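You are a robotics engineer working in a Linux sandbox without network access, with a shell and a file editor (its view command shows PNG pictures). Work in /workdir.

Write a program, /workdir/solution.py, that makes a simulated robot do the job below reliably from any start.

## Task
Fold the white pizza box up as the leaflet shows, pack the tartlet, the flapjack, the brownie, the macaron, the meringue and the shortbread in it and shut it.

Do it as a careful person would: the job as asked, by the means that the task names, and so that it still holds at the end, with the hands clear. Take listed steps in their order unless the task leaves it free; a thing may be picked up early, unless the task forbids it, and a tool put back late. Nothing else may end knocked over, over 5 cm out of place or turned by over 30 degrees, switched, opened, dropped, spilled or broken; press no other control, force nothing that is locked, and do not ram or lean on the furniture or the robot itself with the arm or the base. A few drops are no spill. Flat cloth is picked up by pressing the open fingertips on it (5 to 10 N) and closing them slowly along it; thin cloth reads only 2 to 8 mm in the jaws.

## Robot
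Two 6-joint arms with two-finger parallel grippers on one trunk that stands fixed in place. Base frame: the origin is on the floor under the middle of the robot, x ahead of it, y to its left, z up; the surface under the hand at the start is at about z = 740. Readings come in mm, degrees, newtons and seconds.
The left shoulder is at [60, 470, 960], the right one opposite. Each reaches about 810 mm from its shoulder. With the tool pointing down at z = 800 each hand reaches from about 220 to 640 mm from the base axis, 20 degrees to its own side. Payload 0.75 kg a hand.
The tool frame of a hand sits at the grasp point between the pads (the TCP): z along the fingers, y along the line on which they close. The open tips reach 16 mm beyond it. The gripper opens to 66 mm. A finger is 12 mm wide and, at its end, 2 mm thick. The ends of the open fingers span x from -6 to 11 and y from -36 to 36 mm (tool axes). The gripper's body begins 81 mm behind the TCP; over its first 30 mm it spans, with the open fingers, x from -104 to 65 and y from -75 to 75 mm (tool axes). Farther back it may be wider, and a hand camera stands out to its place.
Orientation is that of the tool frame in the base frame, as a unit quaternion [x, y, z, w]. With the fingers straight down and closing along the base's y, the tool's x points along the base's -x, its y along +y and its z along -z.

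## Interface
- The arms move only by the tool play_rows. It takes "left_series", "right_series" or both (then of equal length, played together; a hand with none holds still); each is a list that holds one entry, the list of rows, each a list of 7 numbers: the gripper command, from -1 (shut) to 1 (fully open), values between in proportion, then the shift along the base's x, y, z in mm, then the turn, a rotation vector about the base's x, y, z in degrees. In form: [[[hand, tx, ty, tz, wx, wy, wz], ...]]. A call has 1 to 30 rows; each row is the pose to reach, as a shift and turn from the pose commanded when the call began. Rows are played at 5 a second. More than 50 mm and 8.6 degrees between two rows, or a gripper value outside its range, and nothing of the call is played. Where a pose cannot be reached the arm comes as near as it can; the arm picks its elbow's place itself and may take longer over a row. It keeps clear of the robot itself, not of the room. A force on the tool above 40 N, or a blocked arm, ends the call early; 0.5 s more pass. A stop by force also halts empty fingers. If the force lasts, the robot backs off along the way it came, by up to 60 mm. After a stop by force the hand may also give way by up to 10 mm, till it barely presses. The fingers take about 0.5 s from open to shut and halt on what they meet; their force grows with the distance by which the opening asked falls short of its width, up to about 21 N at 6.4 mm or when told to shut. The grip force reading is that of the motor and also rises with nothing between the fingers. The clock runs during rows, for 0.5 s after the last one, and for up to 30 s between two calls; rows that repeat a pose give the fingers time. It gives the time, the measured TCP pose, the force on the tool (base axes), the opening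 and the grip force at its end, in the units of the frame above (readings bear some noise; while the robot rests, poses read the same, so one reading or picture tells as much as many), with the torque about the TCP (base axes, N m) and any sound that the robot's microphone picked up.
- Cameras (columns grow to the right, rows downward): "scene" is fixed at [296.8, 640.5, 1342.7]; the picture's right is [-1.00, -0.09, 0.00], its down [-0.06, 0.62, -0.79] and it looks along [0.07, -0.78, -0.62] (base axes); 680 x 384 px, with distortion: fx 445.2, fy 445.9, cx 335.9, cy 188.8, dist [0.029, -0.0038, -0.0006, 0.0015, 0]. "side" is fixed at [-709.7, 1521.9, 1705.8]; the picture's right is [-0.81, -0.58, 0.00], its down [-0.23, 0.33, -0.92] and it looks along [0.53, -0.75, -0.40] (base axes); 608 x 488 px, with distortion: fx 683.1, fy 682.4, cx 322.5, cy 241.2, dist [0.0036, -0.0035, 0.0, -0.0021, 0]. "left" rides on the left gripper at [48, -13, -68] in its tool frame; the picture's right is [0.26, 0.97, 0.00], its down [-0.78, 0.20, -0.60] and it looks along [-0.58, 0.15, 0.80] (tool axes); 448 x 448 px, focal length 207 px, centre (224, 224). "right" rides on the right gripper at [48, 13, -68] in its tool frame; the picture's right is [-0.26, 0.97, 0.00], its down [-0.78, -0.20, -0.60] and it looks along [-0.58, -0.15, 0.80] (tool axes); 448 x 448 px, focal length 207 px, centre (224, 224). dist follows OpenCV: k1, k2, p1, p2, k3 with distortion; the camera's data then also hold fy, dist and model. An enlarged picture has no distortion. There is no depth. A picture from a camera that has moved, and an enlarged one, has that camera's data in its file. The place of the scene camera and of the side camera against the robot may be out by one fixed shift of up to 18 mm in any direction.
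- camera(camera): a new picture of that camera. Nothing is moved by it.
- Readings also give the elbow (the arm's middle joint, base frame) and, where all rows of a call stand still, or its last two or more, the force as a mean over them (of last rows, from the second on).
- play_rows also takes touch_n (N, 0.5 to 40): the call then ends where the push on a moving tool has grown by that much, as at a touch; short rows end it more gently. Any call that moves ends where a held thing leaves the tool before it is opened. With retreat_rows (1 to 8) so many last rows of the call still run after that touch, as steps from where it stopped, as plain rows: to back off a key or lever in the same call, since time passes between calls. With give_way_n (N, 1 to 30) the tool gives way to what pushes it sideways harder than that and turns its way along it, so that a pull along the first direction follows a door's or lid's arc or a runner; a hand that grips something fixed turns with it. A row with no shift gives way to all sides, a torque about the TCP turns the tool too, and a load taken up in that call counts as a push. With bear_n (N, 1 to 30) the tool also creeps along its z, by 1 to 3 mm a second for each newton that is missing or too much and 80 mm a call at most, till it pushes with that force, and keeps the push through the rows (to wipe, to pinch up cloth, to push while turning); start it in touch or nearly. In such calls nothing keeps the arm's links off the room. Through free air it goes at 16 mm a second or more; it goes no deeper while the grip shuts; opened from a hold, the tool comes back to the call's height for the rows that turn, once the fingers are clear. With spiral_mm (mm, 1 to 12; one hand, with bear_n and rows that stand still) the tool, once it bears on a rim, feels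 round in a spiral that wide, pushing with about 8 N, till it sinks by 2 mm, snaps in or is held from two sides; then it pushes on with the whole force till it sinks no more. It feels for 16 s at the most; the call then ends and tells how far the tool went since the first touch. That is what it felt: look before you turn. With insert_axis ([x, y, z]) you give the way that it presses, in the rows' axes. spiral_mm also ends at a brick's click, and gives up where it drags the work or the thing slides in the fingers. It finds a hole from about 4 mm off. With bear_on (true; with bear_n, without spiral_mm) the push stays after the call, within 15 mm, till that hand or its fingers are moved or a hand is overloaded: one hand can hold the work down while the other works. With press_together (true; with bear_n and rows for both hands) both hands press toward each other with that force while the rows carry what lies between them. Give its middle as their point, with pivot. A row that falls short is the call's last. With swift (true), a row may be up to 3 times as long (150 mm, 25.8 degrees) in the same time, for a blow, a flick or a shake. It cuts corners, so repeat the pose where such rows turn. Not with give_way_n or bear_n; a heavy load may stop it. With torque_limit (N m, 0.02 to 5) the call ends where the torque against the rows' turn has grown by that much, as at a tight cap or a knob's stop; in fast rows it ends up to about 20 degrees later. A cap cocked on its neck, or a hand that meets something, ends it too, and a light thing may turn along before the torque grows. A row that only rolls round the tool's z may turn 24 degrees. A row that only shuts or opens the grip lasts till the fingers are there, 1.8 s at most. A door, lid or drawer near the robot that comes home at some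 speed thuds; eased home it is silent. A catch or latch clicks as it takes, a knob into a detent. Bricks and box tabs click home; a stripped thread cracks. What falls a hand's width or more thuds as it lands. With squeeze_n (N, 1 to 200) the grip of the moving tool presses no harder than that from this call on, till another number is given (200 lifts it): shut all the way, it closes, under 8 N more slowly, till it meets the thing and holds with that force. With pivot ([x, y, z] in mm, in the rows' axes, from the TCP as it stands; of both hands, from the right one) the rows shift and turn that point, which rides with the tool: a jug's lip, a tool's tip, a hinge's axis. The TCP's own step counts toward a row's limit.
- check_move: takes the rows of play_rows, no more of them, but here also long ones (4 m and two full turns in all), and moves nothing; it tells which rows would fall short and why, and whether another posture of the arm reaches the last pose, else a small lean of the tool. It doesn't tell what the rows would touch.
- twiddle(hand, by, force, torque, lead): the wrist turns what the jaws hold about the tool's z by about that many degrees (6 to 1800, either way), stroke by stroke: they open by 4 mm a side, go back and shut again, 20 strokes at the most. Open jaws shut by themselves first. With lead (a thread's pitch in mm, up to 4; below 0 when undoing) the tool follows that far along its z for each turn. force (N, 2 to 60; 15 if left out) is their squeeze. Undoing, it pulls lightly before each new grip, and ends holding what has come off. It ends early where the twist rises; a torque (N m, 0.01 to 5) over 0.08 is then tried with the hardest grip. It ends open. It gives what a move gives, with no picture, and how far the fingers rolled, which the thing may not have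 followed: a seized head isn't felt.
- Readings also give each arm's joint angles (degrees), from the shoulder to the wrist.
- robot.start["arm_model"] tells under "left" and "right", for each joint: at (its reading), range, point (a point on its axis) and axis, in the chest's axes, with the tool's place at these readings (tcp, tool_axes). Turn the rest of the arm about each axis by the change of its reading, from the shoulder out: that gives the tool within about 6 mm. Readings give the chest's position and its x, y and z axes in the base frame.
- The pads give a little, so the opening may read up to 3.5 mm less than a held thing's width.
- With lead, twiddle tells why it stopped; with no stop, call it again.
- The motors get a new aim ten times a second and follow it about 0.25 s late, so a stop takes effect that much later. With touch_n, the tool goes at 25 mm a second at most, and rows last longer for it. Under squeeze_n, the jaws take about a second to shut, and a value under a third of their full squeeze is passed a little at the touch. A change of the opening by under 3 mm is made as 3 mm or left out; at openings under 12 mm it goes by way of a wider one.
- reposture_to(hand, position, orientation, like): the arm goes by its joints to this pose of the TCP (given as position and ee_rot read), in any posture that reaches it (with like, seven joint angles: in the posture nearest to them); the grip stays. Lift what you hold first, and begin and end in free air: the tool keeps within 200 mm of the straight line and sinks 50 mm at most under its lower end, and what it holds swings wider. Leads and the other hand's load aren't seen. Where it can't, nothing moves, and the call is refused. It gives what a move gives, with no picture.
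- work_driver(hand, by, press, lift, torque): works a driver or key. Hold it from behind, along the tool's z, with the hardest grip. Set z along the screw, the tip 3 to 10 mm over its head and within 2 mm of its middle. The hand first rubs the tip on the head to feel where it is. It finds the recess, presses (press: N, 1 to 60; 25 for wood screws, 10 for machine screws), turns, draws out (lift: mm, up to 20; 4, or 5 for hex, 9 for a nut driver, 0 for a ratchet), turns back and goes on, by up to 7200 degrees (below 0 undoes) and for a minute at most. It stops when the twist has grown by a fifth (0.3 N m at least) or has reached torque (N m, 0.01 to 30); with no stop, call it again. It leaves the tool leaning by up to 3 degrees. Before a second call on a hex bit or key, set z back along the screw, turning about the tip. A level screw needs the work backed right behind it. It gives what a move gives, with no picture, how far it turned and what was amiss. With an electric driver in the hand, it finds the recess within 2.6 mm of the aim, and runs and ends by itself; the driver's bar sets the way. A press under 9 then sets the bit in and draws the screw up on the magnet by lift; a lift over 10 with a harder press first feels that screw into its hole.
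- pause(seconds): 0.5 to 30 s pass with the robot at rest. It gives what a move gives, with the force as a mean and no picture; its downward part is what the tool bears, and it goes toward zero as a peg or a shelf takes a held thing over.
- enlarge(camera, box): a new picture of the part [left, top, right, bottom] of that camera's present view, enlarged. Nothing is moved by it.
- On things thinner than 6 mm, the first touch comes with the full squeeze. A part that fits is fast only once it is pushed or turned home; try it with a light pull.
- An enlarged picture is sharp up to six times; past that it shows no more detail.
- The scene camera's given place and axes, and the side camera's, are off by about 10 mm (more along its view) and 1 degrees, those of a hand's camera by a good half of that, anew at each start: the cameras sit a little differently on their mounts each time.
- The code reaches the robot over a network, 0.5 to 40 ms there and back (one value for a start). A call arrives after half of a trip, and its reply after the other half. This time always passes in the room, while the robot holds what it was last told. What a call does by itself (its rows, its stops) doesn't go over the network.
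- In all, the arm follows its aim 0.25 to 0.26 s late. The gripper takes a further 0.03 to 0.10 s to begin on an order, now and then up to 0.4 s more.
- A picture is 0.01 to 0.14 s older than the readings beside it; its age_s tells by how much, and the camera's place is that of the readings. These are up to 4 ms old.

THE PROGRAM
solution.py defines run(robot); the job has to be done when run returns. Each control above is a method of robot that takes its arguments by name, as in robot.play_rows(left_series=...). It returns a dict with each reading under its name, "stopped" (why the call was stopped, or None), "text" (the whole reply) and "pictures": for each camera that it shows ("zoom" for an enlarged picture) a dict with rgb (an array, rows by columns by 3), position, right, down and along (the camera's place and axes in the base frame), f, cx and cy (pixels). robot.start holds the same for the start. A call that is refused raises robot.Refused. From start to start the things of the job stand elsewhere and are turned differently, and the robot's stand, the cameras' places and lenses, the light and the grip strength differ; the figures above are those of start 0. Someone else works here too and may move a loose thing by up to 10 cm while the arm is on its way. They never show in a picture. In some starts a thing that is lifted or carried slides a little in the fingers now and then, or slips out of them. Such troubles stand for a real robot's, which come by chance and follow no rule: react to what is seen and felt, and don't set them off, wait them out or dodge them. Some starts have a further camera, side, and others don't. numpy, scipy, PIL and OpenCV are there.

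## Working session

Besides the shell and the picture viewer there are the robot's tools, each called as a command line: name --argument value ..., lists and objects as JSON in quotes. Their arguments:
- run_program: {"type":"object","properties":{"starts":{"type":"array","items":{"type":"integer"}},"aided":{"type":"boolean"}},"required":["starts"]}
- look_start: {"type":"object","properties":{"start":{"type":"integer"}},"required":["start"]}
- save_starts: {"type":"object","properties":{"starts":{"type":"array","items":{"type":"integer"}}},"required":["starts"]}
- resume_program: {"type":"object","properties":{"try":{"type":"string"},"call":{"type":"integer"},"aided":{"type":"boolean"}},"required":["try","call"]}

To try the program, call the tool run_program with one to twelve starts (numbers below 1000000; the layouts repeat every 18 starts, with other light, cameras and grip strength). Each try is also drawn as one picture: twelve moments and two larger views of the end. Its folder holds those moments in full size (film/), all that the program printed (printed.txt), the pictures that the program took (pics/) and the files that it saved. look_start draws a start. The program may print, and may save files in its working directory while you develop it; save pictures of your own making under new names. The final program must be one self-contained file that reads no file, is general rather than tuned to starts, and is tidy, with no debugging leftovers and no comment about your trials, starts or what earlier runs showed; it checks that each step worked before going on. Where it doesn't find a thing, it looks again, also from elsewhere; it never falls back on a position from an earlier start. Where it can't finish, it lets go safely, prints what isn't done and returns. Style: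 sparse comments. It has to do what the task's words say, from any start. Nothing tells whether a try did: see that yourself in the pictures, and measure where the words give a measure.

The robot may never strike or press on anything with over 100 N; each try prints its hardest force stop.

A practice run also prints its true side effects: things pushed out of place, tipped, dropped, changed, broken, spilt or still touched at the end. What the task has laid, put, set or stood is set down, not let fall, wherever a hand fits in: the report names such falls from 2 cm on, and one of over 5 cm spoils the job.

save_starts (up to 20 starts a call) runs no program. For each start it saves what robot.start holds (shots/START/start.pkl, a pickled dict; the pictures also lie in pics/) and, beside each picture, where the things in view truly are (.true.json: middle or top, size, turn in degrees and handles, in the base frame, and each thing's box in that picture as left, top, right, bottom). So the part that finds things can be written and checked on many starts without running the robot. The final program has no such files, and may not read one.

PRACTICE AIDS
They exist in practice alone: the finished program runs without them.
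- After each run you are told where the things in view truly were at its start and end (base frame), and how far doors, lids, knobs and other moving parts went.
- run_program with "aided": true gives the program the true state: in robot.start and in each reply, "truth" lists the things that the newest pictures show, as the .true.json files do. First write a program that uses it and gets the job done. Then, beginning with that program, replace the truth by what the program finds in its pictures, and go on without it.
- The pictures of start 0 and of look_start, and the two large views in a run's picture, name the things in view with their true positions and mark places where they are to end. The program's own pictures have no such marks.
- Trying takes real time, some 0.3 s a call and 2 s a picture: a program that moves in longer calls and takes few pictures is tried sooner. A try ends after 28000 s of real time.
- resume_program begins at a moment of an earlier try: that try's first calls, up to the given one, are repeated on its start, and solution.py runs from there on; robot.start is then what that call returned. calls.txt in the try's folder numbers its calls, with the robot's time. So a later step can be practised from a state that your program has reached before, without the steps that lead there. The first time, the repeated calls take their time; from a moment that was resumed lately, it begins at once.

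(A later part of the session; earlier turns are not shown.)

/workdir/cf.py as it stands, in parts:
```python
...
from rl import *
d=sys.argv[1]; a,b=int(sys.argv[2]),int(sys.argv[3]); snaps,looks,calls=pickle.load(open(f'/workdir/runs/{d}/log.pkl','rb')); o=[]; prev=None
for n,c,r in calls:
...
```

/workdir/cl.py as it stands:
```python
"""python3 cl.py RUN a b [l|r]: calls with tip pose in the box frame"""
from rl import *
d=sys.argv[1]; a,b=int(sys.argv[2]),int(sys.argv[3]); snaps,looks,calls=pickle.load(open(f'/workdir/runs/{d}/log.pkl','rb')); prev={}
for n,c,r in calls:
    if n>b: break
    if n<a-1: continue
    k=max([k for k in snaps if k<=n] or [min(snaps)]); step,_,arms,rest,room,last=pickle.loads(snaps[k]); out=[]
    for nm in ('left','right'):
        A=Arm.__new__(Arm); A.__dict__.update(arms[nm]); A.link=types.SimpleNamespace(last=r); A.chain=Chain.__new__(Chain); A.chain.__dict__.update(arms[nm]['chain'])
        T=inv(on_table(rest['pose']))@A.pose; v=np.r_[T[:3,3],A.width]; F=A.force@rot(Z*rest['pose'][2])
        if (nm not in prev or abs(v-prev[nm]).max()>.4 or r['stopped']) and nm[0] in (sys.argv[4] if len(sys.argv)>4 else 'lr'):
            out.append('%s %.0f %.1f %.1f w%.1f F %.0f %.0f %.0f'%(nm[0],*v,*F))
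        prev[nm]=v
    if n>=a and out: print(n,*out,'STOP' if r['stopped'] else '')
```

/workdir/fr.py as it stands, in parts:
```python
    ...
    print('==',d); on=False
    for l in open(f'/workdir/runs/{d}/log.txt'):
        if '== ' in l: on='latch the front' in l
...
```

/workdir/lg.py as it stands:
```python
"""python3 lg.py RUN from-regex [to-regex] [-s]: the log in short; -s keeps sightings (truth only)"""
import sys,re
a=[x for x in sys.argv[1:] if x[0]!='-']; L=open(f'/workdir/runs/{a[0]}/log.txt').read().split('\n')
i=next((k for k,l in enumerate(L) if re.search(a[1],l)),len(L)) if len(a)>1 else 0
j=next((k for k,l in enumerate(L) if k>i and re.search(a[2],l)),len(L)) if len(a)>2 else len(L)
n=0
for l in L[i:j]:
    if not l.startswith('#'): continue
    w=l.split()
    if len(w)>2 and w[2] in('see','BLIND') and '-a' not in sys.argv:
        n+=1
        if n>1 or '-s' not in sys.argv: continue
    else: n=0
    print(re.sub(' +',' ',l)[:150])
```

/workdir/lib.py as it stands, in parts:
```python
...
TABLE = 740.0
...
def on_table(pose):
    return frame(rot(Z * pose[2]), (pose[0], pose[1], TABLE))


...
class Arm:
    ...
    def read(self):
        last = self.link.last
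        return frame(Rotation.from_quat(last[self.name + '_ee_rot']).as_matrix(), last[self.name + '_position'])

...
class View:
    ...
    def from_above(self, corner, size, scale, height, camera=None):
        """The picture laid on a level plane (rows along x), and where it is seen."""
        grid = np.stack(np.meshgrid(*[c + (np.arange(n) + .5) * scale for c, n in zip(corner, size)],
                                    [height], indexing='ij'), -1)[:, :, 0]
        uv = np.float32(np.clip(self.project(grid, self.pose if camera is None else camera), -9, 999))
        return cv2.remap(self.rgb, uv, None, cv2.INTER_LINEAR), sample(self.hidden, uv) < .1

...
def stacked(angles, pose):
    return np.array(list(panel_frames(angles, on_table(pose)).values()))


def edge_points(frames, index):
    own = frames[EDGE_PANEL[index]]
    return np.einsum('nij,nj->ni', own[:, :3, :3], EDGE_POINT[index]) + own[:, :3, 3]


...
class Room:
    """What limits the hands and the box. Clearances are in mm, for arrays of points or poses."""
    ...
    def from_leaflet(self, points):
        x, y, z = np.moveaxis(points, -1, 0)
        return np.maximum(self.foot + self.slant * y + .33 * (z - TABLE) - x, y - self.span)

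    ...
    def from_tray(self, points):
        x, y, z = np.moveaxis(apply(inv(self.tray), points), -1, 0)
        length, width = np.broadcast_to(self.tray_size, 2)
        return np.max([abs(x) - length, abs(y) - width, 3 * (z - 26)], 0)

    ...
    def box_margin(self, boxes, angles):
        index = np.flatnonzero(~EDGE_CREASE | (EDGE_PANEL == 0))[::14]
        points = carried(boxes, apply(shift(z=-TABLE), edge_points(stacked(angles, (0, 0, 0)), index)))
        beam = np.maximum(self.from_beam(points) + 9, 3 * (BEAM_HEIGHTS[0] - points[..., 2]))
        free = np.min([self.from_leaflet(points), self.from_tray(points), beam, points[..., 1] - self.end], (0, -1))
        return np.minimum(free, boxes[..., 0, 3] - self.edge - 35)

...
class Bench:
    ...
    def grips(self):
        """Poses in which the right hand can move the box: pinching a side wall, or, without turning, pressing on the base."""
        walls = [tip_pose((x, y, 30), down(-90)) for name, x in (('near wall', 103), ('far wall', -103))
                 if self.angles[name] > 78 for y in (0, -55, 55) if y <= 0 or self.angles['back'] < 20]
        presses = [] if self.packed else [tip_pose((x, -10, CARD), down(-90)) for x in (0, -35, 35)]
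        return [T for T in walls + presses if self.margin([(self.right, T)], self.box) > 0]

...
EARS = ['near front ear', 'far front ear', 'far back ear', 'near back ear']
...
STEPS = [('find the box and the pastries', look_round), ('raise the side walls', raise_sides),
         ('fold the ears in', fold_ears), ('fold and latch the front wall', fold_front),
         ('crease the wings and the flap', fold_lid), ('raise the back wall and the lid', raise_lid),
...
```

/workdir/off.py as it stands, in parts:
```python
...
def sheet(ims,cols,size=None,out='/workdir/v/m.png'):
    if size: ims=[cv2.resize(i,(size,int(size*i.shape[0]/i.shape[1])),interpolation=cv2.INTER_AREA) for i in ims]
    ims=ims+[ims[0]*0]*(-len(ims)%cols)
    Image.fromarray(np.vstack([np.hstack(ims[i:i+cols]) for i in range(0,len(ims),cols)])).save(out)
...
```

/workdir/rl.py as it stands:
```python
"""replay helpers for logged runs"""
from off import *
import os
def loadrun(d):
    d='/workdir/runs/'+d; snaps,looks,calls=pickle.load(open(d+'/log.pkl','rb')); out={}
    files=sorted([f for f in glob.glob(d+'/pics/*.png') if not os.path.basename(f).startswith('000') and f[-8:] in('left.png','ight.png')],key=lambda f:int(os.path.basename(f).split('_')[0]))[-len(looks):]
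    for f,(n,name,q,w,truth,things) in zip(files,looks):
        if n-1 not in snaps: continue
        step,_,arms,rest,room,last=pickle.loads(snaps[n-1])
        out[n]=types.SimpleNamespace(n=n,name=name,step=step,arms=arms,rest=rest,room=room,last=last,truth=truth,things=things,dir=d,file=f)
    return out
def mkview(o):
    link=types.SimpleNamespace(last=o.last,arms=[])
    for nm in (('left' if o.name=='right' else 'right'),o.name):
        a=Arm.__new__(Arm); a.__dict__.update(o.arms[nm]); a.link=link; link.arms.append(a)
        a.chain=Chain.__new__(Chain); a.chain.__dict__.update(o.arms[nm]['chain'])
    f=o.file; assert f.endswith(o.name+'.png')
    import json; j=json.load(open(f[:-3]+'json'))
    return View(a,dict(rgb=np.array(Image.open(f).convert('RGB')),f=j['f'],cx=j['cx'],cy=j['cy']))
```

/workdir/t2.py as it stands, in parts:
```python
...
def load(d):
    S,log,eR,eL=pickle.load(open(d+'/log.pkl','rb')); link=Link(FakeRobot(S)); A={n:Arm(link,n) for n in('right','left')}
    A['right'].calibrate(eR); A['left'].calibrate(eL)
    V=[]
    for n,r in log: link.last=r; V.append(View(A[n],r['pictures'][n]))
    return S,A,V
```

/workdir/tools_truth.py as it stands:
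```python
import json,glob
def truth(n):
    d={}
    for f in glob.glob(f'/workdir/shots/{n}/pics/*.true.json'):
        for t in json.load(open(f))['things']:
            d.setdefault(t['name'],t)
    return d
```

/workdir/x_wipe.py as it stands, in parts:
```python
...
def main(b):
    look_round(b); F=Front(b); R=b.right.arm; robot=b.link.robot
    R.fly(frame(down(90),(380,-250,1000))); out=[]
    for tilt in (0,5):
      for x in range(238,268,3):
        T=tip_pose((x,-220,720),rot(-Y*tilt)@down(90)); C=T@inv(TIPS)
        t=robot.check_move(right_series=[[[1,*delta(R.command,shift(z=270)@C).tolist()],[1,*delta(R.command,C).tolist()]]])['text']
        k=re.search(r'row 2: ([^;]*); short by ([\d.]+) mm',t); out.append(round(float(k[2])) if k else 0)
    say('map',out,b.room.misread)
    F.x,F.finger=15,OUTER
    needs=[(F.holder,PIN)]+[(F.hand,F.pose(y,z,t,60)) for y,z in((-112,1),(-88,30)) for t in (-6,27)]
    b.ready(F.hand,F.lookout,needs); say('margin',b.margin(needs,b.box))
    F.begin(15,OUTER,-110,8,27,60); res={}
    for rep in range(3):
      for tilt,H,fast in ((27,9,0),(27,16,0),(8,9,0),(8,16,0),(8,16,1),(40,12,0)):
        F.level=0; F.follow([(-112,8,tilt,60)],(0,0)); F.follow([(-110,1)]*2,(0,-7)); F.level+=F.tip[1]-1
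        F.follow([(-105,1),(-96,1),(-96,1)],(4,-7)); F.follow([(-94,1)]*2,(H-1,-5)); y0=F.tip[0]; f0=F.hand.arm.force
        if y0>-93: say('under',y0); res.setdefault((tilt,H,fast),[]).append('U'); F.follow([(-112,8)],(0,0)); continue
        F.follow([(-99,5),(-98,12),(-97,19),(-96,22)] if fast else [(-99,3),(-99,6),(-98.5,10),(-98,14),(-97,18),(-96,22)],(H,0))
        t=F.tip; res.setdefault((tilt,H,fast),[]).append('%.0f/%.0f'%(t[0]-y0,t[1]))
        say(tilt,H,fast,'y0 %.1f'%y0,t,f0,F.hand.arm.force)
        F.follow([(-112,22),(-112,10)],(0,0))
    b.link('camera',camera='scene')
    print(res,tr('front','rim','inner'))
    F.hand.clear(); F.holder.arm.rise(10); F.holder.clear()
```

```bash
cd /workdir && cat > t22.py <<'EOF'
from rl import *
import re
for d in sys.argv[1:]:
    snaps,looks,calls=pickle.load(open(f'/workdir/runs/{d}/log.pkl','rb')); L=open(f'/workdir/runs/{d}/log.txt').read()
    m={k:int(v) for v,k in re.findall(r'#(\d+) \S+ == (\w+ \w+)',L)}
    if 'fold and' not in m: continue
    o=[];prev=None
    for n,nm,j,w,t,th in looks:
        if m['fold the']-3<=n<=m['fold and']+20:
            v='%.0f/%.0f'%(t.get('near wall',0),t.get('far wall',0))
            if v!=prev: o.append(v+'['+','.join('%.0f'%t.get(e,0) for e in EARS)+']')
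            prev=v
    n=int(re.search(r'#(\d+) \S+ +(roll_over|STOP)',L[L.index('latch the front'):])[1])
    print(d[9:],' '.join(o),'Fz',max(r['left_ft_force'][2] for k,c,r in calls if n-13<k<=n))
EOF
python3 t22.py 091_start{13,72,74,75,76,80,82,86,88} 088_start0
```

```text
13 85/83[-10,0,-0,-10] 86/83[39,0,-0,-10] 83/83[69,0,-0,-10] 81/83[83,0,-0,-10] 81/84[83,37,-0,-10] 81/82[82,66,-0,-10] 81/77[82,82,-0,-10] 81/84[82,82,40,-10] 81/82[82,82,69,-10] 81/76[82,81,84,-10] 85/76[82,81,84,39] 83/76[82,81,84,65] 81/76[82,81,84,87] 81/84[82,81,84,86] Fz 23.7
72 83/83[-4,-1,-1,-4] 84/83[39,-1,-1,-4] 82/83[67,-1,-1,-4] 81/83[80,-1,-1,-4] 79/83[85,-1,-1,-4] 79/81[84,66,-1,-4] 79/77[84,81,-1,-4] 79/84[84,81,39,-4] 79/81[84,81,68,-4] 79/76[84,80,82,-4] 83/76[84,80,82,39] 82/76[84,80,82,66] 80/76[84,80,82,83] Fz 24.8
74 84/85[-6,-10,-10,-6] 85/85[40,-10,-10,-6] 83/85[70,-10,-10,-6] 79/85[86,-10,-10,-6] 79/86[86,39,-10,-6] 79/82[86,66,-10,-6] 79/77[86,83,-10,-6] 79/85[86,83,40,-6] 79/84[86,82,69,-6] 79/78[86,82,81,-6] 85/78[86,82,83,-6] 84/78[86,82,83,38] 82/78[86,82,83,66] 80/78[85,82,83,85] 80/86[85,82,83,84] Fz 27.1
75 87/84[-12,-0,-1,-12] 88/84[41,-0,-1,-12] 86/83[70,-0,-1,-12] 83/83[86,-0,-1,-12] 88/83[86,-0,-1,-12] 88/84[86,40,-1,-12] 88/82[85,66,-1,-12] 88/78[85,80,-1,-12] 88/76[85,83,-1,-12] 88/83[85,82,38,-12] 88/81[85,82,68,-12] 88/77[85,82,80,-12] 87/77[85,82,81,36] 85/77[85,82,81,66] 83/77[85,82,81,84] 88/77[85,82,81,84] Fz 35.5
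76 85/87[-6,-9,-10,-6] 86/87[40,-9,-10,-6] 83/87[69,-9,-10,-6] 80/87[85,-9,-10,-6] 80/84[85,67,-10,-6] 80/78[85,84,-10,-6] 80/87[85,83,40,-6] 80/85[85,83,68,-6] 80/77[85,83,83,-6] 85/77[84,83,82,37] 83/77[84,83,82,66] 81/77[84,83,82,86] Fz 9.4
80 89/84[-23,-2,-2,-23] 86/84[70,-2,-2,-23] 84/84[82,-2,-2,-23] 89/84[82,38,-2,-23] 89/82[82,66,-2,-23] 89/77[82,82,-2,-23] 89/84[82,82,40,-23] 89/82[82,82,69,-23] 89/77[82,82,82,-23] 86/77[81,82,82,35] 84/77[81,82,81,84] 89/77[81,82,81,84] Fz 18.3
82 83/85[-0,-1,-9,0] 81/85[71,-2,-9,0] 77/85[90,-2,-9,0] 77/86[90,40,-9,0] 77/83[90,68,-9,0] 77/77[90,82,-9,0] 77/85[90,82,39,0] 77/83[90,82,68,0] 77/78[90,82,79,0] 77/77[90,82,80,0] 77/78[90,82,82,0] 83/78[90,82,82,34] 79/78[90,82,82,60] 78/78[90,82,82,81] 89/78[89,82,82,81] Fz 11.1
86 88/85[-22,-5,-5,-22] 89/85[39,-5,-5,-22] 86/85[68,-5,-5,-22] 84/85[82,-5,-5,-22] 84/82[82,66,-5,-22] 84/78[82,82,-5,-22] 84/84[82,81,40,-22] 84/82[82,81,67,-22] 84/77[82,81,81,-22] 89/77[82,81,81,34] 86/77[82,81,81,67] 84/77[82,81,80,85] 84/85[82,81,80,85] Fz 7.1
88 87/84[-9,-6,-6,-10] 84/84[70,-6,-6,-10] 81/84[88,-6,-6,-10] 87/84[88,-6,-6,-10] 87/85[88,40,-6,-10] 87/82[88,67,-6,-10] 87/77[88,82,-6,-10] 87/84[88,82,40,-10] 87/82[88,82,69,-10] 87/78[88,82,81,-10] 86/78[87,82,81,37] 84/78[87,82,81,67] 83/78[87,82,81,86] 83/85[87,82,81,86] Fz 11.5
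0 89/86[-26,-11,-11,-26] 90/86[39,-11,-11,-26] 86/86[69,-11,-11,-26] 86/83[69,66,-11,-26] 86/86[69,66,40,-26] 86/84[69,66,69,-26] 89/84[68,66,69,33] 86/84[68,66,68,66] 90/84[68,66,68,66] Fz 36.6
```

```bash
cd /workdir && python3 lg.py 091_start79 "raise the side" -a | cut -c1-110 | head -30; python3 lg.py 091_start82 "raise the side" "latch the front" | cut -c1-110 | head -50;  python3 cl.py 091_start74 760 766
```

```text
#61 65s == raise the side walls 14:01
#62 67s MOVE [ 379. -208. 200.] -> [ 360. -160. 199.8] grip [ 0. -10. 2.8]
#66 72s see r 378 -207 200 d1 0.96/101
#75 81s see r 363 -161 200 d4 0.96/124
#80 88s feel near wall level 7.8 skew 1.1
#88 96s bite near wall tilt -6 w 42.8 x -13.3 extra 14
#93 102s see r 367 -161 200 d4 0.97/122 nwa -3(-0)
#100 112s bite near wall tilt -6 w 39.3 x -12.5 extra 14
#105 117s see r 367 -160 200 d1 0.96/122 nwa -2(-0)
#112 127s bite near wall tilt -6 w 39.3 x -15.0 extra 14
#117 133s see r 365 -162 200 d2 0.96/122 nwa -3(-0)
#124 143s bite near wall tilt -6 w 33.5 x -9.6 extra 14
#129 149s see r 365 -161 200 d0 0.96/124 nwa -3(0)
#136 159s bite near wall tilt -6 w 33.0 x -9.2 extra 14
#141 165s see r 364 -162 200 d1 0.96/122 nwa -2(-0)?
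#148 175s bite near wall tilt -6 w 32.8 x -7.1 extra 14
#153 181s see r 363 -162 200 d2 0.97/123 nwa -3(-0)
#160 192s bite near wall tilt -6 w 39.3 x -9.1 extra 14
#165 197s see r 363 -162 200 d0 0.96/123 nwa -3(-0)
#172 208s bite near wall tilt -6 w 36.3 x -11.7 extra 14
#177 213s see r 363 -162 200 d0 0.97/125 nwa -3(-0)
#184 223s bite near wall tilt -6 w 42.1 x -13.5 extra 14
#189 229s see r 362 -162 200 d0 0.96/123 nwa -2(-0)
#196 240s bite near wall tilt -6 w 24.4 x -6.3 extra 14
#201 246s see r 362 -162 200 d1 0.97/122 nwa -2(-0)
#208 256s bite near wall tilt -6 w 33.2 x -8.2 extra 14
#213 262s see r 361 -162 200 d0 0.96/123 nwa -2(-0)
#220 272s bite near wall tilt -6 w 41.0 x -14.1 extra 14
#225 278s see r 361 -163 201 d1 0.97/123 nwa -3(-0)
#232 289s bite near wall tilt -6 w 30.4 x -6.0 extra 14
#64 67s == raise the side walls 14:01
#65 68s MOVE [ 255. -239. 172.] -> [ 290. -310. 171.8] grip [-35. -10. 2.8]
#82 88s feel far wall level -2.2 skew 0.2
#93 102s bite far wall tilt 21 w 0.0 x -36.7 extra 14
#110 127s bite far wall tilt 25 w 55.1 x -51.1 extra 10
#125 150s bite far wall tilt 48 w 42.2 x -26.3 extra 4
#139 170s bite far wall tilt 48 w 2.7 x -14.2 extra 3
#153 192s STOP stopped in row 1 (right hand): the held thing left the tool; the commanded pose is now the
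#160 204s MOVE [ 264. -287. 163.] -> [ 380. -350. 174.] grip [-103. 55. 30.]
#174 227s feel near wall level -2.9 skew 2.5
#182 236s bite near wall tilt 9 w 30.3 x -10.3 extra 14
#194 253s STOP stopped in row 3 (right hand): the force on the tool passed its limit at 40 N (the reading
#207 270s bite near wall tilt -1 w 32.3 x -10.0 extra 12
#216 284s STOP stopped in row 2 (right hand): the force on the tool passed its limit at 40 N (the reading
#230 303s bite near wall tilt 9 w 35.4 x -11.1 extra 13
#241 319s bite near wall tilt -1 w 32.0 x -8.8 extra 9
#253 337s bite near wall tilt -1 w 24.5 x -7.2 extra 11
#267 358s bite near wall tilt 15 w 20.7 x -8.5 extra 14
#282 379s bite near wall tilt 15 w 40.1 x -13.6 extra 9
#287 385s MOVE [ 394. -349. 176.] -> [ 380. -340. 175.9] grip [ 0. -10. 2.8]
#308 415s bite near wall tilt 25 w 54.1 x -15.1 extra -1
#322 437s bite near wall tilt 48 w 42.5 x -9.2 extra -1
#327 444s MOVE [ 394. -342. 175.] -> [ 380. -340. 175.3] grip [ 0. -10. 2.8]
#345 471s bite near wall tilt 48 w 4.4 x -5.0 extra 0
#358 495s STOP stopped in row 2 (right hand): the held thing left the tool; the commanded pose is now the
#365 507s MOVE [ 400. -339. 175.] -> [ 380. -340. 175.2] grip [103. -55. 30.]
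#382 532s STOP stopped in row 4 (right hand): the held thing left the tool; the commanded pose is now the
#389 543s MOVE [ 393. -337. 175.] -> [ 380. -340. 174.9] grip [103. -55. 30.]
#405 567s STOP stopped in row 4 (right hand): the held thing left the tool; the commanded pose is now the
#412 579s == fold the ears in 14:17
#413 580s MOVE [ 395. -338. 175.] -> [ 350. -320. 174.8] grip [ 0. -10. 2.8]
#455 648s MOVE [ 349. -329. 176.] -> [ 320. -320. 175.9] grip [ 0. -10. 2.8]
#553 812s MOVE [ 336. -314. 177.] -> [ 360. -330. 176.7] grip [ 0. -10. 2.8]
760 r -13 48.6 105.9 w0.0 F -2 -3 -2 
761 l 54 -99.2 9.0 w34.3 F 4 -2 1 r -12 50.0 106.1 w0.0 F -2 -2 -0 
762 l 56 -99.3 94.9 w51.1 F 6 -2 -1 
763 r -141 338.3 308.2 w0.0 F 1 2 -1 
764 l 15 -173.2 160.4 w64.7 F 1 -0 -1 r -141 338.7 308.8 w0.0 F 2 1 -2 
765 l 14 -172.1 162.9 w64.7 F 2 1 -1 r -145 333.8 309.0 w0.0 F 1 1 -2 
```

```bash
cd /workdir && cat rl.py && cat > mp.py <<'EOF'
"""python3 mp.py RUN[:CALL] ...: mosaic of the calibration views with the room's limits, and the box at the call"""
from rl import *
ims=[]
for a in sys.argv[1:]:
    d,*n=a.split(':'); R=loadrun(d); snaps=pickle.load(open(f'/workdir/runs/{d}/log.pkl','rb'))[0]
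    k=min(k for k in snaps if pickle.loads(snaps[k])[0]>=1); _,_,arms,rest,room,_=pickle.loads(snaps[k])
    room_=Room.__new__(Room); room_.__dict__.update(room)
    corner,size,scale=np.array([60,-900]),(350,640),2; st=[]
    for c in [c for c in R if c<k][1:]:
        rgb,seen=mkview(R[c]).from_above(corner,size,scale,TABLE); st.append(np.where(seen[...,None],np.float32(rgb),np.nan))
    im=np.uint8(np.nan_to_num(np.nanmedian(st,0))).copy()
    cells=corner+(np.indices(size).transpose(1,2,0)+.5)*scale; P=np.concatenate([cells,np.full(size+(1,),TABLE)],-1)
    for f,col in((room_.from_leaflet(P),(255,0,0)),(room_.from_tray(P),(0,0,255)),(P[...,0]-room_.edge,(255,0,255)),(P[...,0]-184,(255,255,0)),(P[...,1]-room_.end,(0,255,255))): im[abs(f)<1.1]=col
    for kk,col in [(k,(0,255,0))]+[(max(c for c in snaps if c<=int(x)),(255,128,0)) for x in n]:
        r=pickle.loads(snaps[kk])[3]; p=edge_points(stacked(r['angles'],r['pose']),slice(None)); ij=np.clip(((p[:,:2]-corner)/scale).astype(int),0,np.array(size)-1); im[ij[:,0],ij[:,1]]=col
        print(d,kk,r['pose'].round(),'box margin %.0f'%room_.box_margin(on_table(r['pose']),r['angles']),{x:np.round(room[x],2) for x in('edge','foot','slant','span','end')})
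    im=im[::-1,::-1].copy(); cv2.putText(im,a,(5,15),0,.5,(255,255,0)); ims.append(im)
sheet(ims,2)
EOF
python3 mp.py 091_start79:80 091_start82:174 091_start74:762 091_start88 091_start76 091_start86 2>&1 | grep -v Warn | sed 's/np.float64//g'
```

```text
"""replay helpers for logged runs"""
from off import *
import os
def loadrun(d):
    d='/workdir/runs/'+d; snaps,looks,calls=pickle.load(open(d+'/log.pkl','rb')); out={}
    files=sorted([f for f in glob.glob(d+'/pics/*.png') if not os.path.basename(f).startswith('000') and f[-8:] in('left.png','ight.png')],key=lambda f:int(os.path.basename(f).split('_')[0]))[-len(looks):]
    for f,(n,name,q,w,truth,things) in zip(files,looks):
        if n-1 not in snaps: continue
        step,_,arms,rest,room,last=pickle.loads(snaps[n-1])
        out[n]=types.SimpleNamespace(n=n,name=name,step=step,arms=arms,rest=rest,room=room,last=last,truth=truth,things=things,dir=d,file=f)
    return out
def mkview(o):
    link=types.SimpleNamespace(last=o.last,arms=[])
    for nm in (('left' if o.name=='right' else 'right'),o.name):
        a=Arm.__new__(Arm); a.__dict__.update(o.arms[nm]); a.link=link; link.arms.append(a)
        a.chain=Chain.__new__(Chain); a.chain.__dict__.update(o.arms[nm]['chain'])
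    f=o.file; assert f.endswith(o.name+'.png')
    import json; j=json.load(open(f[:-3]+'json'))
    return View(a,dict(rgb=np.array(Image.open(f).convert('RGB')),f=j['f'],cx=j['cx'],cy=j['cy']))
  im=np.uint8(np.nan_to_num(np.nanmedian(st,0))).copy()
091_start79 62 [ 379. -208.  200.] box margin -36 {'edge': (215.5), 'foot': (601.81), 'slant': (0.04), 'span': (73.5), 'end': (-709.88)}
091_start79 74 [ 360. -160.  200.] box margin -15 {'edge': (215.5), 'foot': (601.81), 'slant': (0.04), 'span': (73.5), 'end': (-709.88)}
091_start82 65 [ 255. -239.  172.] box margin 13 {'edge': (71.08), 'foot': (483.72), 'slant': (-0.02), 'span': (-118.5), 'end': (-743.1)}
091_start82 168 [ 380. -350.  174.] box margin -10 {'edge': (71.08), 'foot': (483.72), 'slant': (-0.02), 'span': (-118.5), 'end': (-743.1)}
091_start74 62 [ 511. -353.  154.] box margin -5 {'edge': (317.5), 'foot': (694.44), 'slant': (-0.02), 'span': (-97.5), 'end': (-873.76)}
091_start74 726 [ 372. -120.  147.] box margin 17 {'edge': (317.5), 'foot': (694.44), 'slant': (-0.02), 'span': (-97.5), 'end': (-873.76)}
091_start88 62 [ 373. -226.  182.] box margin 7 {'edge': (173.5), 'foot': (547.76), 'slant': (0.01), 'span': (-112.5), 'end': (-721.48)}
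091_start76 65 [ 425. -213.  190.] box margin 3 {'edge': (209.5), 'foot': (566.18), 'slant': (-0.1), 'span': (13.5), 'end': (-716.13)}
091_start86 65 [ 386. -166.  184.] box margin 2 {'edge': (173.5), 'foot': (541.56), 'slant': (-0.06), 'span': (-10.5), 'end': (-678.68)}
```

View /workdir/v/m.png

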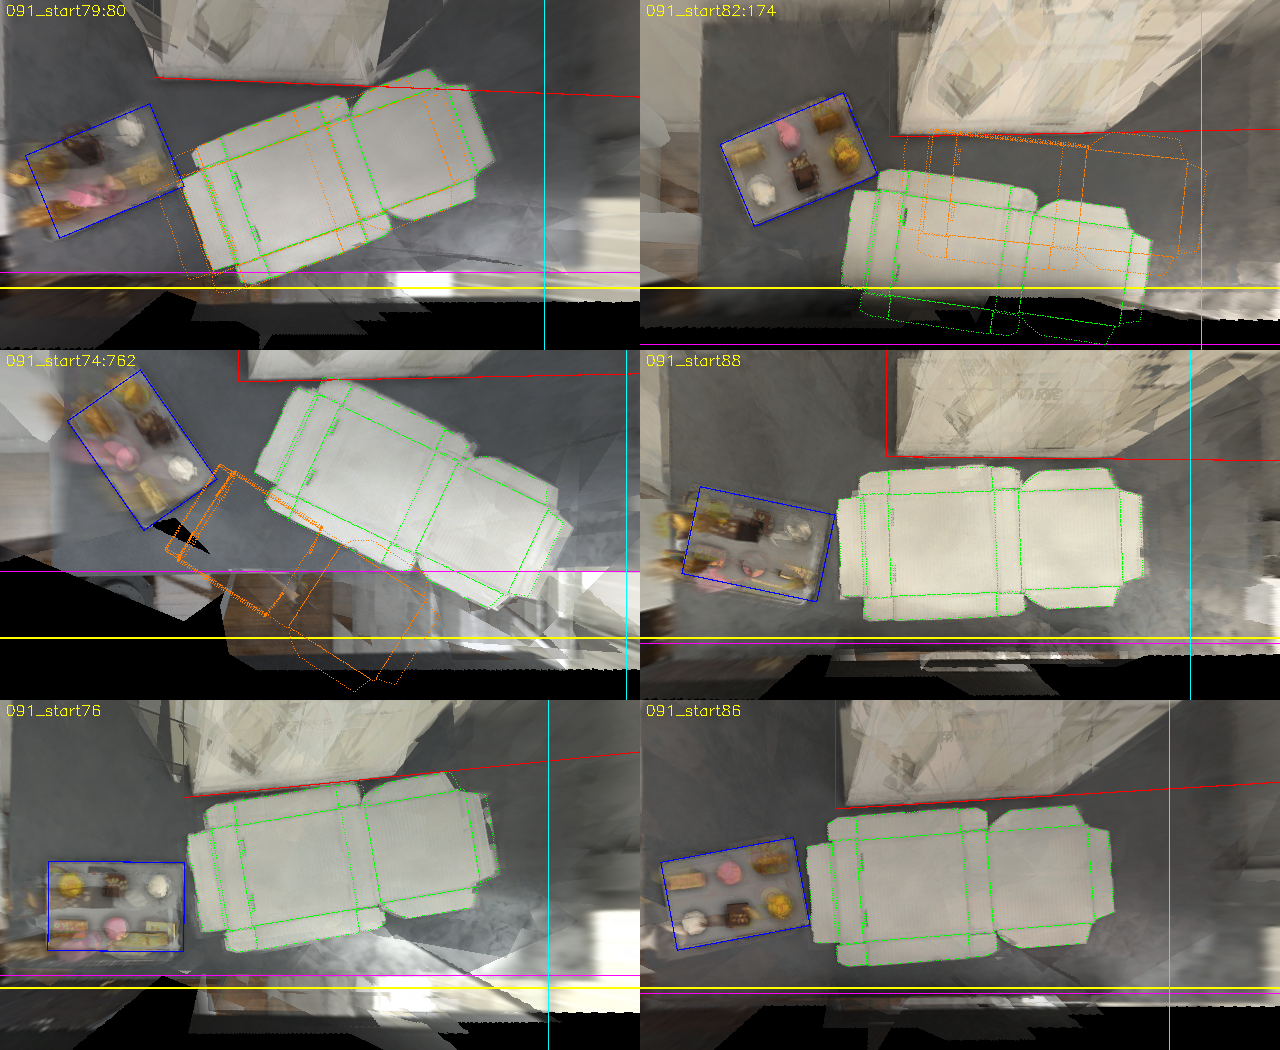

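```bash
cd /workdir && cat dry.py; grep -n "BEAM" p/*.py | cut -c1-170
```

```text
"""kinematic dry run: python3 dry.py 0 4 10"""
from off import *
import lib
from tools_truth import truth
ROOM={0:(656,270),2:(704,318),4:(588,210),5:(528,150),7:(594,216),8:(600,212),10:(492,110),13:(564,174),14:(554,165),16:(546,174)}
try: ROOM2=pickle.load(open('rooms.pkl','rb'))
except Exception: ROOM2={}
class Stat: t=0; worst={}; tag=''
def setq(arm,q):
    T=arm.chain.pose(q); l=arm.link.last
    l[arm.name+'_joint angles']=np.insert(q,2,0); l[arm.name+'_position']=T[:3,3]; l[arm.name+'_ee_rot']=Rotation.from_matrix(T[:3,:3]).as_quat()
def send(self,rows,options):
    if self.opening==0 and Stat.tag=='fold_front': Stat.held=2.8
    Stat.t+=.2*len(rows)+.5; setq(self,self.planned); self.command=rows[-1][0]
    self.link.last[self.name+'_width']=self.opening if self.opening>0 else Stat.held; self.link.last[self.name+'_ft_force']=[0,0,18]
Arm.send=send; Arm.resync=lambda s:setattr(s,'synced',True); Stat.held=2.8
_play=Arm.play
def play(self,poses,*a,**k):
    r=_play(self,poses,*a,**k); self.trim[:]=0
    m=Stat.bench.room.margin(self,np.array(poses)).min(); e=gap(self.pose,poses[-1])
    key=(Stat.tag,self.name[0]); w=Stat.worst.get(key,(99,0,0)); Stat.worst[key]=(min(w[0],m),max(w[1],e[0]),max(w[2],abs(self.joints[5])))
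    if Stat.pair:
        o=[a for a in self.link.arms if a is not self][0]; tree=cKDTree(cloud(o,o.pose,o.width))
        d=min(tree.query(cloud(self,T,self.opening),distance_upper_bound=99)[0].min() for T in list(poses[::2])+[poses[-1]]) if np.linalg.norm(o.pose[:3,3]-poses[-1][:3,3])<450 else 99
        Stat.near[Stat.tag]=min(Stat.near.get(Stat.tag,(99,)),(round(min(d,99)),self.name[0],np.round(apply(inv(Stat.bench.box),poses[-1][:3,3])).astype(int).tolist()))
    return {'text':'click click'}
Arm.play=play
from scipy.spatial import cKDTree, ConvexHull
def fill(P,n):
    P=np.array(P,float); H=ConvexHull(P,qhull_options='QJ'); r=np.random.default_rng(0); t=P[H.simplices]; A=np.linalg.norm(np.cross(t[:,1]-t[:,0],t[:,2]-t[:,0]),axis=1)
    return np.r_[P,np.einsum('nk,nki->ni',r.dirichlet([.6]*3,n),t[r.choice(len(t),n,p=A/A.sum())])]
m2=lambda L:[(x,s*y,z) for x,y,z in L for s in (1,-1)]
FING=np.r_[fill(FINGER[:6],40),fill(FINGER[4:],100)]
BODY=np.r_[fill(m2([(26,30,-70),(77,30,-84),(77,20,-130),(26,30,-130)]),150),fill(m2([(0,78,-94),(0,78,-130),(-107,35,-106),(-107,20,-155),(-70,70,-110),(35,35,-230),(-35,35,-230),(35,40,-97)]),600)]
def cloud(arm,T,w):
    f=FING+(0,w/2,0); return apply(T,np.r_[f,f*(1,-1,1),BODY])
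Stat.pair=False; Stat.near={}
Arm.look=lambda s:None
Bench.check_packed=lambda s:None
lib.find_pastry=lambda v,name,near,w:Stat.bench.pastries[name].copy()
_take=Packer.take
def take(self): Stat.held=self.width; Stat.tag='pack'; return _take(self)
Packer.take=take
_plan=Packer.plan
def plan(self):
    _plan(self); b=self.bench; c=Clutter(b,self.name); a=self.hand.arm
    cl=lambda g,w:c.clearance(apply(grasp_pose(g),hand_surface(w)))
    Stat.plans.append('%s%s %d/%d/%d c%d m%d >(%d,%d) %d/%d c%d m%d'%(self.name[:2],'' if a.name=='left' else 'R',a.roll(grasp_pose(self.pick)),*self.pick[4:],cl(self.pick,self.opening),b.room.margin(a,grasp_pose(self.pick)),
        *apply(inv(b.box),self.put[:3])[:2].round(),wrap(self.put[3]-b.pose[2]+90),self.put[4],c.clearance(apply(grasp_pose(self.put),hand_surface(self.width+6)),0,18),b.room.margin(a,grasp_pose(self.put))))
Packer.plan=plan
Front.tip=property(lambda s:np.array([s.stance[0]+2*(s.stance[0]==-94),s.stance[1]]))
def call(self,control,**k):
    Stat.t+=k.get('seconds',1); return self.last
Link.__call__=call
def sight(self,hand,*a,**k):
    Stat.t+=1.5; self.doubts={k:1 for k in self.doubts}; self.seen_at=hand.arm.goal; self.pose_doubt=(6,2); return True
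Bench.glance=sight
_move=Bench.move_box
def move(self,grip,target): print('   ',Stat.tag,'move',self.pose.round(),'->',target,grip[:3,3]); t=Stat.tag; Stat.tag='move'; _move(self,grip,target); Stat.tag=t
Bench.move_box=move
_ready=Bench.ready
def ready(self,hand,lookout,needs,*a,**k):
    _ready(self,hand,lookout,needs,*a,**k); m=self.margin(needs,self.box); b=self.room.box_margin(self.box,self.angles)
    if min(m,b+5)<=ENOUGH and (Stat.tag,round(m)) not in Stat.said:
        Stat.said.add((Stat.tag,round(m))); print('   ',Stat.tag,'TIGHT',[round(self.margin([n],self.box)) for n in needs],'box %.0f'%b)
Bench.ready=ready
for cls in (Flap,Ear):
    def wrapf(f):
        def g(self,*a): Stat.tag=self.name; return f(self,*a)
        return g
    cls.fold=wrapf(cls.fold)
def setup(n):
    S=pickle.load(open(f'shots/{n}/start.pkl','rb')); b=Bench(FakeRobot(S)); b.link.last=dict(S); b.pose=TP[n].copy(); b.room=Room(b.pose); Stat.bench=b
    x=apply(b.box,EDGE_POINT)[:,0]; b.room.foot,b.room.edge=ROOM.get(n,(x.max()+25,x.min()-20)); b.room.span=60
    if n in ROOM2: b.room.__dict__.update(ROOM2[n])
    T=truth(n); b.pastries={k:np.r_[T[k]['centre'][:2],T[k]['yaw']] for k in PASTRIES if k in T}
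    for k in PASTRIES:
        if k not in T: b.pastries[k]=np.r_[T['macaron']['centre'][:2]+np.array([-70,60]),0]; print('guess',k)
    pass; b.room.set_tray(b.pastries.values())
    Stat.t=0; Stat.near={}; Stat.plans=[]; Stat.held=2.8; Stat.worst={}; Stat.said=set(); return b
if __name__=='__main__':
    Stat.pair='pair' in sys.argv
    for n in map(int,[a for a in sys.argv[1:] if a.isdigit()]):
        b=setup(n); t=time.time(); print(n,b.pose,'foot',b.room.foot,'edge',b.room.edge); b.left.park()
        for name,step in STEPS[1:]:
            Stat.tag=step.__name__; step(b)
        print('    sim %.0f s, cpu %.0f s'%(Stat.t,time.time()-t),{k:np.round(v).astype(int).tolist() for k,v in Stat.worst.items() if v[0]<0 or v[1]>1 or v[2]>165})
        if Stat.pair: print('    near',{k:v for k,v in Stat.near.items() if v[0]<60})
        if 'plans' in sys.argv: print('    '+' | '.join(Stat.plans))
p/d_see.py:8:BEAM, BEAM_HEIGHTS = 172, (800, 835)    # the front of the beam that carries the arms
p/d_see.py:42:        beam = camera[0, 3] + np.minimum(*(slope * max(camera[2, 3] - z, 0) for z in BEAM_HEIGHTS)) < BEAM + 12 + margin
p/d_see.py:127:    over_table = (points[:, 2] < TABLE + 60) & (points[:, 0] > BEAM + 70)
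p/f_room.py:28:        corner, size, scale = np.array([BEAM, -720]), (200, 300), 3
p/f_room.py:42:        self.foot, self.edge = reach.max(), min(reach.min(), BEAM)
p/f_room.py:45:            path = np.stack(np.broadcast_arrays(np.arange(size[1]), (x + slant * (y - pose[1]) - BEAM) / scale - .5), -1)
p/f_room.py:89:        beam = np.maximum(self.from_beam(points) + 9, 3 * (BEAM_HEIGHTS[0] - points[..., 2]))
```

```bash
cd /workdir && for s in 13 88; do python3 lg.py 091_start$s "crease the wings" -a | sed 's/ [nf][fb]ea [0-9]*([0-9]*)?*//g; s/ [nf]wa [0-9]*([0-9]*)?*//g' | cut -c1-120 | awk '/raise the back/{f=1} f||!/ see /' | head -90; done
```

```text
#632 881s == crease the wings and the flap 14:27
#642 894s feel far wing level -0.5 skew 0.3
#655 912s bite far wing tilt 25 w 0.0 x -26.1 extra 10
#670 934s bite far wing tilt 48 w 35.0 x -22.8 extra 5
#684 958s bite far wing tilt 48 w 3.0 x -15.3 extra 11
#700 987s overbend far wing top 168 168
#703 989s MOVE [ 350. -154. 160.] -> [ 370. -140. 192.] grip [-103. 0. 30.]
#717 1010s feel flap level -0.1 skew 0.4
#729 1026s bite flap tilt 25 w 48.3 x -12.4 extra 4
#743 1046s bite flap tilt 38 w 36.1 x -6.2 extra 3
#757 1066s bite flap tilt 38 w 30.0 x -5.3 extra 1
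#772 1089s bite flap tilt 38 w 2.7 x -5.2 extra 3
#787 1114s overbend flap top 128 128
#801 1136s overbend flap top 135 135
#812 1148s feel near wing level -0.5 skew -0.1
#825 1164s bite near wing tilt 25 w 44.8 x -9.2 extra 6
#840 1186s bite near wing tilt 48 w 36.5 x -10.1 extra -0
#854 1208s bite near wing tilt 48 w 3.4 x -4.5 extra 2
#870 1237s overbend near wing top 168 168
#873 1239s == raise the back wall and the lid 14:37
#877 1244s see r 376 -119 191 d2 0.86/53* flap 70(75) nwi 113(96)
#892 1273s lift_by_flap 
#895 1276s see r 375 -120 191 d1 0.77/149* nwi 115(96) back 8(-0) lid -1(5)
#903 1304s push_upright 
#910 1314s see l 375 -120 191 d1 0.73/260* nwi 114(96) back 39(-0)? lid 0(11)?
#910 1314s == pack the pastries 14:39
#911 1317s MOVE [ 375. -120. 191.] -> [320. -90. 180.] grip [-103. 0. 30.]
#924 1338s see l 323 -92 181 d3 0.78/221* flap 84(70)? nwi 113(96) back 37(30)? lid 4(11)?
#930 1349s take tartlet True l w48.6 pick [535. 112.5 744. -30. 20. 0. ] true [531. 110. 753. 102.]
#934 1356s see l 320 -91 181 d4 0.85/46* flap 84(70)? nwi 113(96)? back 35(30)? lid 6(11)?
#940 1363s set_down tartlet put [ 368.1 -109.4 742.8 -59.4 20. 0. ]
#948 1374s take flapjack True l w31.2 pick [522.5 196.5 744. 6. 25. 0. ] true [ 521. 192. 753. -174.]
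#952 1382s BLIND l 312 -123 185 d34 0.44/15* flap 84(70) nwi 113(96) back 36(30) lid 5(11)?
#958 1389s set_down flapjack put [ 299.7 -142. 742.8 -88.8 25. 0. ]
#966 1400s take brownie True l w38.4 pick [446.5 100.5 744. -80. 0. 0. ] true [446. 101. 754. 100.]
#970 1406s BLIND l 322 -89 181 d3 0.56/91* flap 84(70)? nwi 106(96) back 38(30)? lid 7(11)?
#976 1414s set_down brownie put [276.5 -34.5 742.8 -88.8 0. 0. ]
#984 1426s take macaron True l w41.4 pick [435. 183. 744. -45. 0. 0.] true [437. 182. 754. 105.]
#988 1431s see l 321 -79 181 d11 0.65/91* fwi 113(97) flap 84(70)? nwi 113(96)? back 35(30)? lid 6(11)?
#992 1436s see l 321 -81 180 d2 0.70/34* fwi 113(97) flap 84(70) nwi 113(96) back 34(30) lid 7(11)?
#999 1444s set_down macaron put [362.1 -24.7 742.8 -89.1 0. 0. ]
#1005 1454s take meringue True l w42.2 pick [362.5 89. 744. -45. 5. 0. ] true [ 364. 89. 754. -168.]
#1009 1460s see l 323 -83 181 d3 0.68/49* fwi 113(97)? flap 84(70)? nwi 115(96) back 36(30)? lid 9(11)?
#1016 1468s set_down meringue put [ 272.9 -75.5 742.8 -104.6 5. 0. ]
#1024 1480s take shortbread True l w25.5 pick [350.5 171. 744. 6. 5. 0. ] true [ 350. 171. 752. -175.]
#1028 1487s BLIND l 321 -78 180 d6 0.52/10* fwi 113(97) flap 84(70) nwi 115(96) back 36(31) lid 10(11)?
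#1035 1495s set_down shortbread put [322.2 -65. 742.8 -88.8 5. 0. ]
#1038 1498s check_packed {'ta': ([-46, 28, -181], [-2.0, 1.0, 12.0, 73.0]), 'fl': ([22, 57, -89], [-1.0, -1.0, 12.0, 91.
#1038 1498s == shut the lid 14:44
#1042 1502s see l 324 -93 181 d10 0.85/205* fwi 103(97) flap 96(70)? nwi 113(96) back 34(31)? lid 12(11)?
#1054 1523s lower 
#1057 1526s see l 325 -93 181 d0 0.84/155 fwi 103(97) flap 96(70) nwi 113(96) lid 70(69)
#1069 1541s tuck [ 0.1 -149.8 96.1]
#1075 1559s press_home 
#1079 1564s see l 324 -94 181 d1 0.79/140* fwi 103(97) flap 91(87)? nwi 113(96) back 91(88) lid 88(93)
#1081 1569s end {'front': 89.7, 'rim': 72.0, 'inner': 106.8, 'nfea': 89.6, 'ffea': 89.6, 'nwa': 88.4, 'fwa': 89.3, 'back
#590 845s == crease the wings and the flap 14:23
#600 858s feel far wing level -0.0 skew 0.2
#611 871s bite far wing tilt 21 w 19.0 x -42.9 extra 6
#625 894s bite far wing tilt 48 w 36.1 x -27.3 extra 5
#640 916s bite far wing tilt 48 w 2.8 x -24.1 extra 6
#656 944s overbend far wing top 168 168
#667 956s feel flap level -0.2 skew 0.2
#679 972s bite flap tilt 25 w 49.0 x -13.3 extra 3
#693 993s bite flap tilt 38 w 35.0 x -3.8 extra 3
#707 1014s bite flap tilt 38 w 30.0 x -4.2 extra -1
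#721 1035s bite flap tilt 38 w 2.8 x -0.3 extra 0
#736 1060s overbend flap top 128 128
#750 1082s overbend flap top 133 133
#753 1084s MOVE [ 369. -126. 170.] -> [ 390. -150. 186.] grip [103. 0. 30.]
#768 1105s feel near wing level -0.2 skew 0.0
#780 1121s bite near wing tilt 25 w 47.9 x -13.2 extra 5
#794 1142s bite near wing tilt 48 w 36.4 x -8.4 extra 4
#808 1166s bite near wing tilt 48 w 3.4 x -2.4 extra 6
#824 1195s overbend near wing top 168 168
#827 1198s == raise the back wall and the lid 14:33
#831 1203s see r 390 -154 185 d4 0.83/96* flap 91(75)
#846 1233s lift_by_flap 
#849 1236s see r 391 -149 185 d5 0.80/133* back 9(-0)? lid 2(12)?
#857 1264s push_upright 
#864 1275s see l 390 -152 185 d4 0.79/194* back 40(-0)? lid 11(12)?
#864 1275s == pack the pastries 14:35
#865 1277s MOVE [ 390. -152. 185.] -> [ 300. -110. 174.] grip [-103. 0. 30.]
#878 1299s see l 303 -108 174 d4 0.82/171* back 41(38) lid 9(12)?
#887 1314s take tartlet True l w48.2 pick [433.5 221.5 744. -15. 25. 0. ] true [435. 224. 753. 173.]
#891 1321s see l 305 -101 172 d7 0.80/37* back 40(38) lid 10(12)
#895 1326s see l 304 -99 172 d3 0.70/36*
#900 1332s set_down tartlet put [ 346.9 -125.4 742.8 -67.9 25. 0. ]
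#908 1344s take flapjack True l w31.1 pick [ 350. 238.5 744. -103. 25. 0. ] true [ 356. 242. 753. -103.]
#912 1352s BLIND l 304 -99 172 d0 0.00/0*
#919 1359s set_down flapjack put [ 276.4 -146.3 742.8 -97.8 25. 0. ]
#926 1370s take brownie True l w37.8 pick [414.5 139. 744. -11. 10. 0. ] true [419. 144. 754. 169.]
#930 1377s see l 304 -107 174 d9 0.85/74* nwi 97(92)?
#934 1381s see l 305 -107 174 d1 0.79/35* nwi 97(92)
#939 1388s set_down brownie put [268.6 -45.9 742.8 -96.5 10. 0. ]
#947 1399s take macaron True l w41.2 pick [332.5 156.5 744. -45. 10. 0. ] true [337. 159. 755. 175.]
#951 1405s see l 304 -104 173 d4 0.84/36 nwi 97(92)
#958 1414s set_down macaron put [353.1 -58.5 742.8 -96.5 10. 0. ]
#966 1424s take meringue True l w42.0 pick [395. 53. 744. -45. 20. 0.] true [ 398. 56. 755. -100.]
#970 1431s see l 305 -103 174 d2 0.74/24* nwi 97(92)
#977 1439s set_down meringue put [ 257.4 -91.9 742.8 -112.1 20. 0. ]
#984 1449s take shortbread True l w25.8 pick [ 314. 71. 744. -105. 10. 0.] true [ 319. 74. 752. -106.]
#988 1455s see l 303 -103 173 d2 0.65/9* nwi 97(92)
#995 1463s set_down shortbread put [306.9 -84.9 742.8 -96. 10. 0. ]
#1001 1468s check_packed {'sh': ([-1, -18, -269], [6.0, 3.0, 11.0, -97.0]), 'ta': ([-45, 12, -173], [6.0, 2.0, 12.0, 120
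#1001 1468s == shut the lid 14:40
#1002 1470s MOVE [ 303. -103. 173.] -> [ 320. -140. 173.2] grip [-103. 0. 30.]
#1015 1489s see l 319 -136 172 d4 0.89/169 nwi 97(92)
#1028 1511s lower 
#1031 1514s see l 319 -135 172 d1 0.94/165 nwi 97(92) lid 70(70)
#1043 1528s tuck [ 0.3 -150.7 96.2]
#1049 1547s press_home 
#1053 1551s see l 318 -137 172 d2 0.92/157* flap 91(86)? nwi 97(92) back 90(88) lid 89(94)
#1055 1555s end {'nfea': 89.6, 'front': 89.7, 'rim': 73.3, 'inner': 105.5, 'nwa': 88.6, 'ffea': 89.6, 'fwa': 88.5, 'back
```

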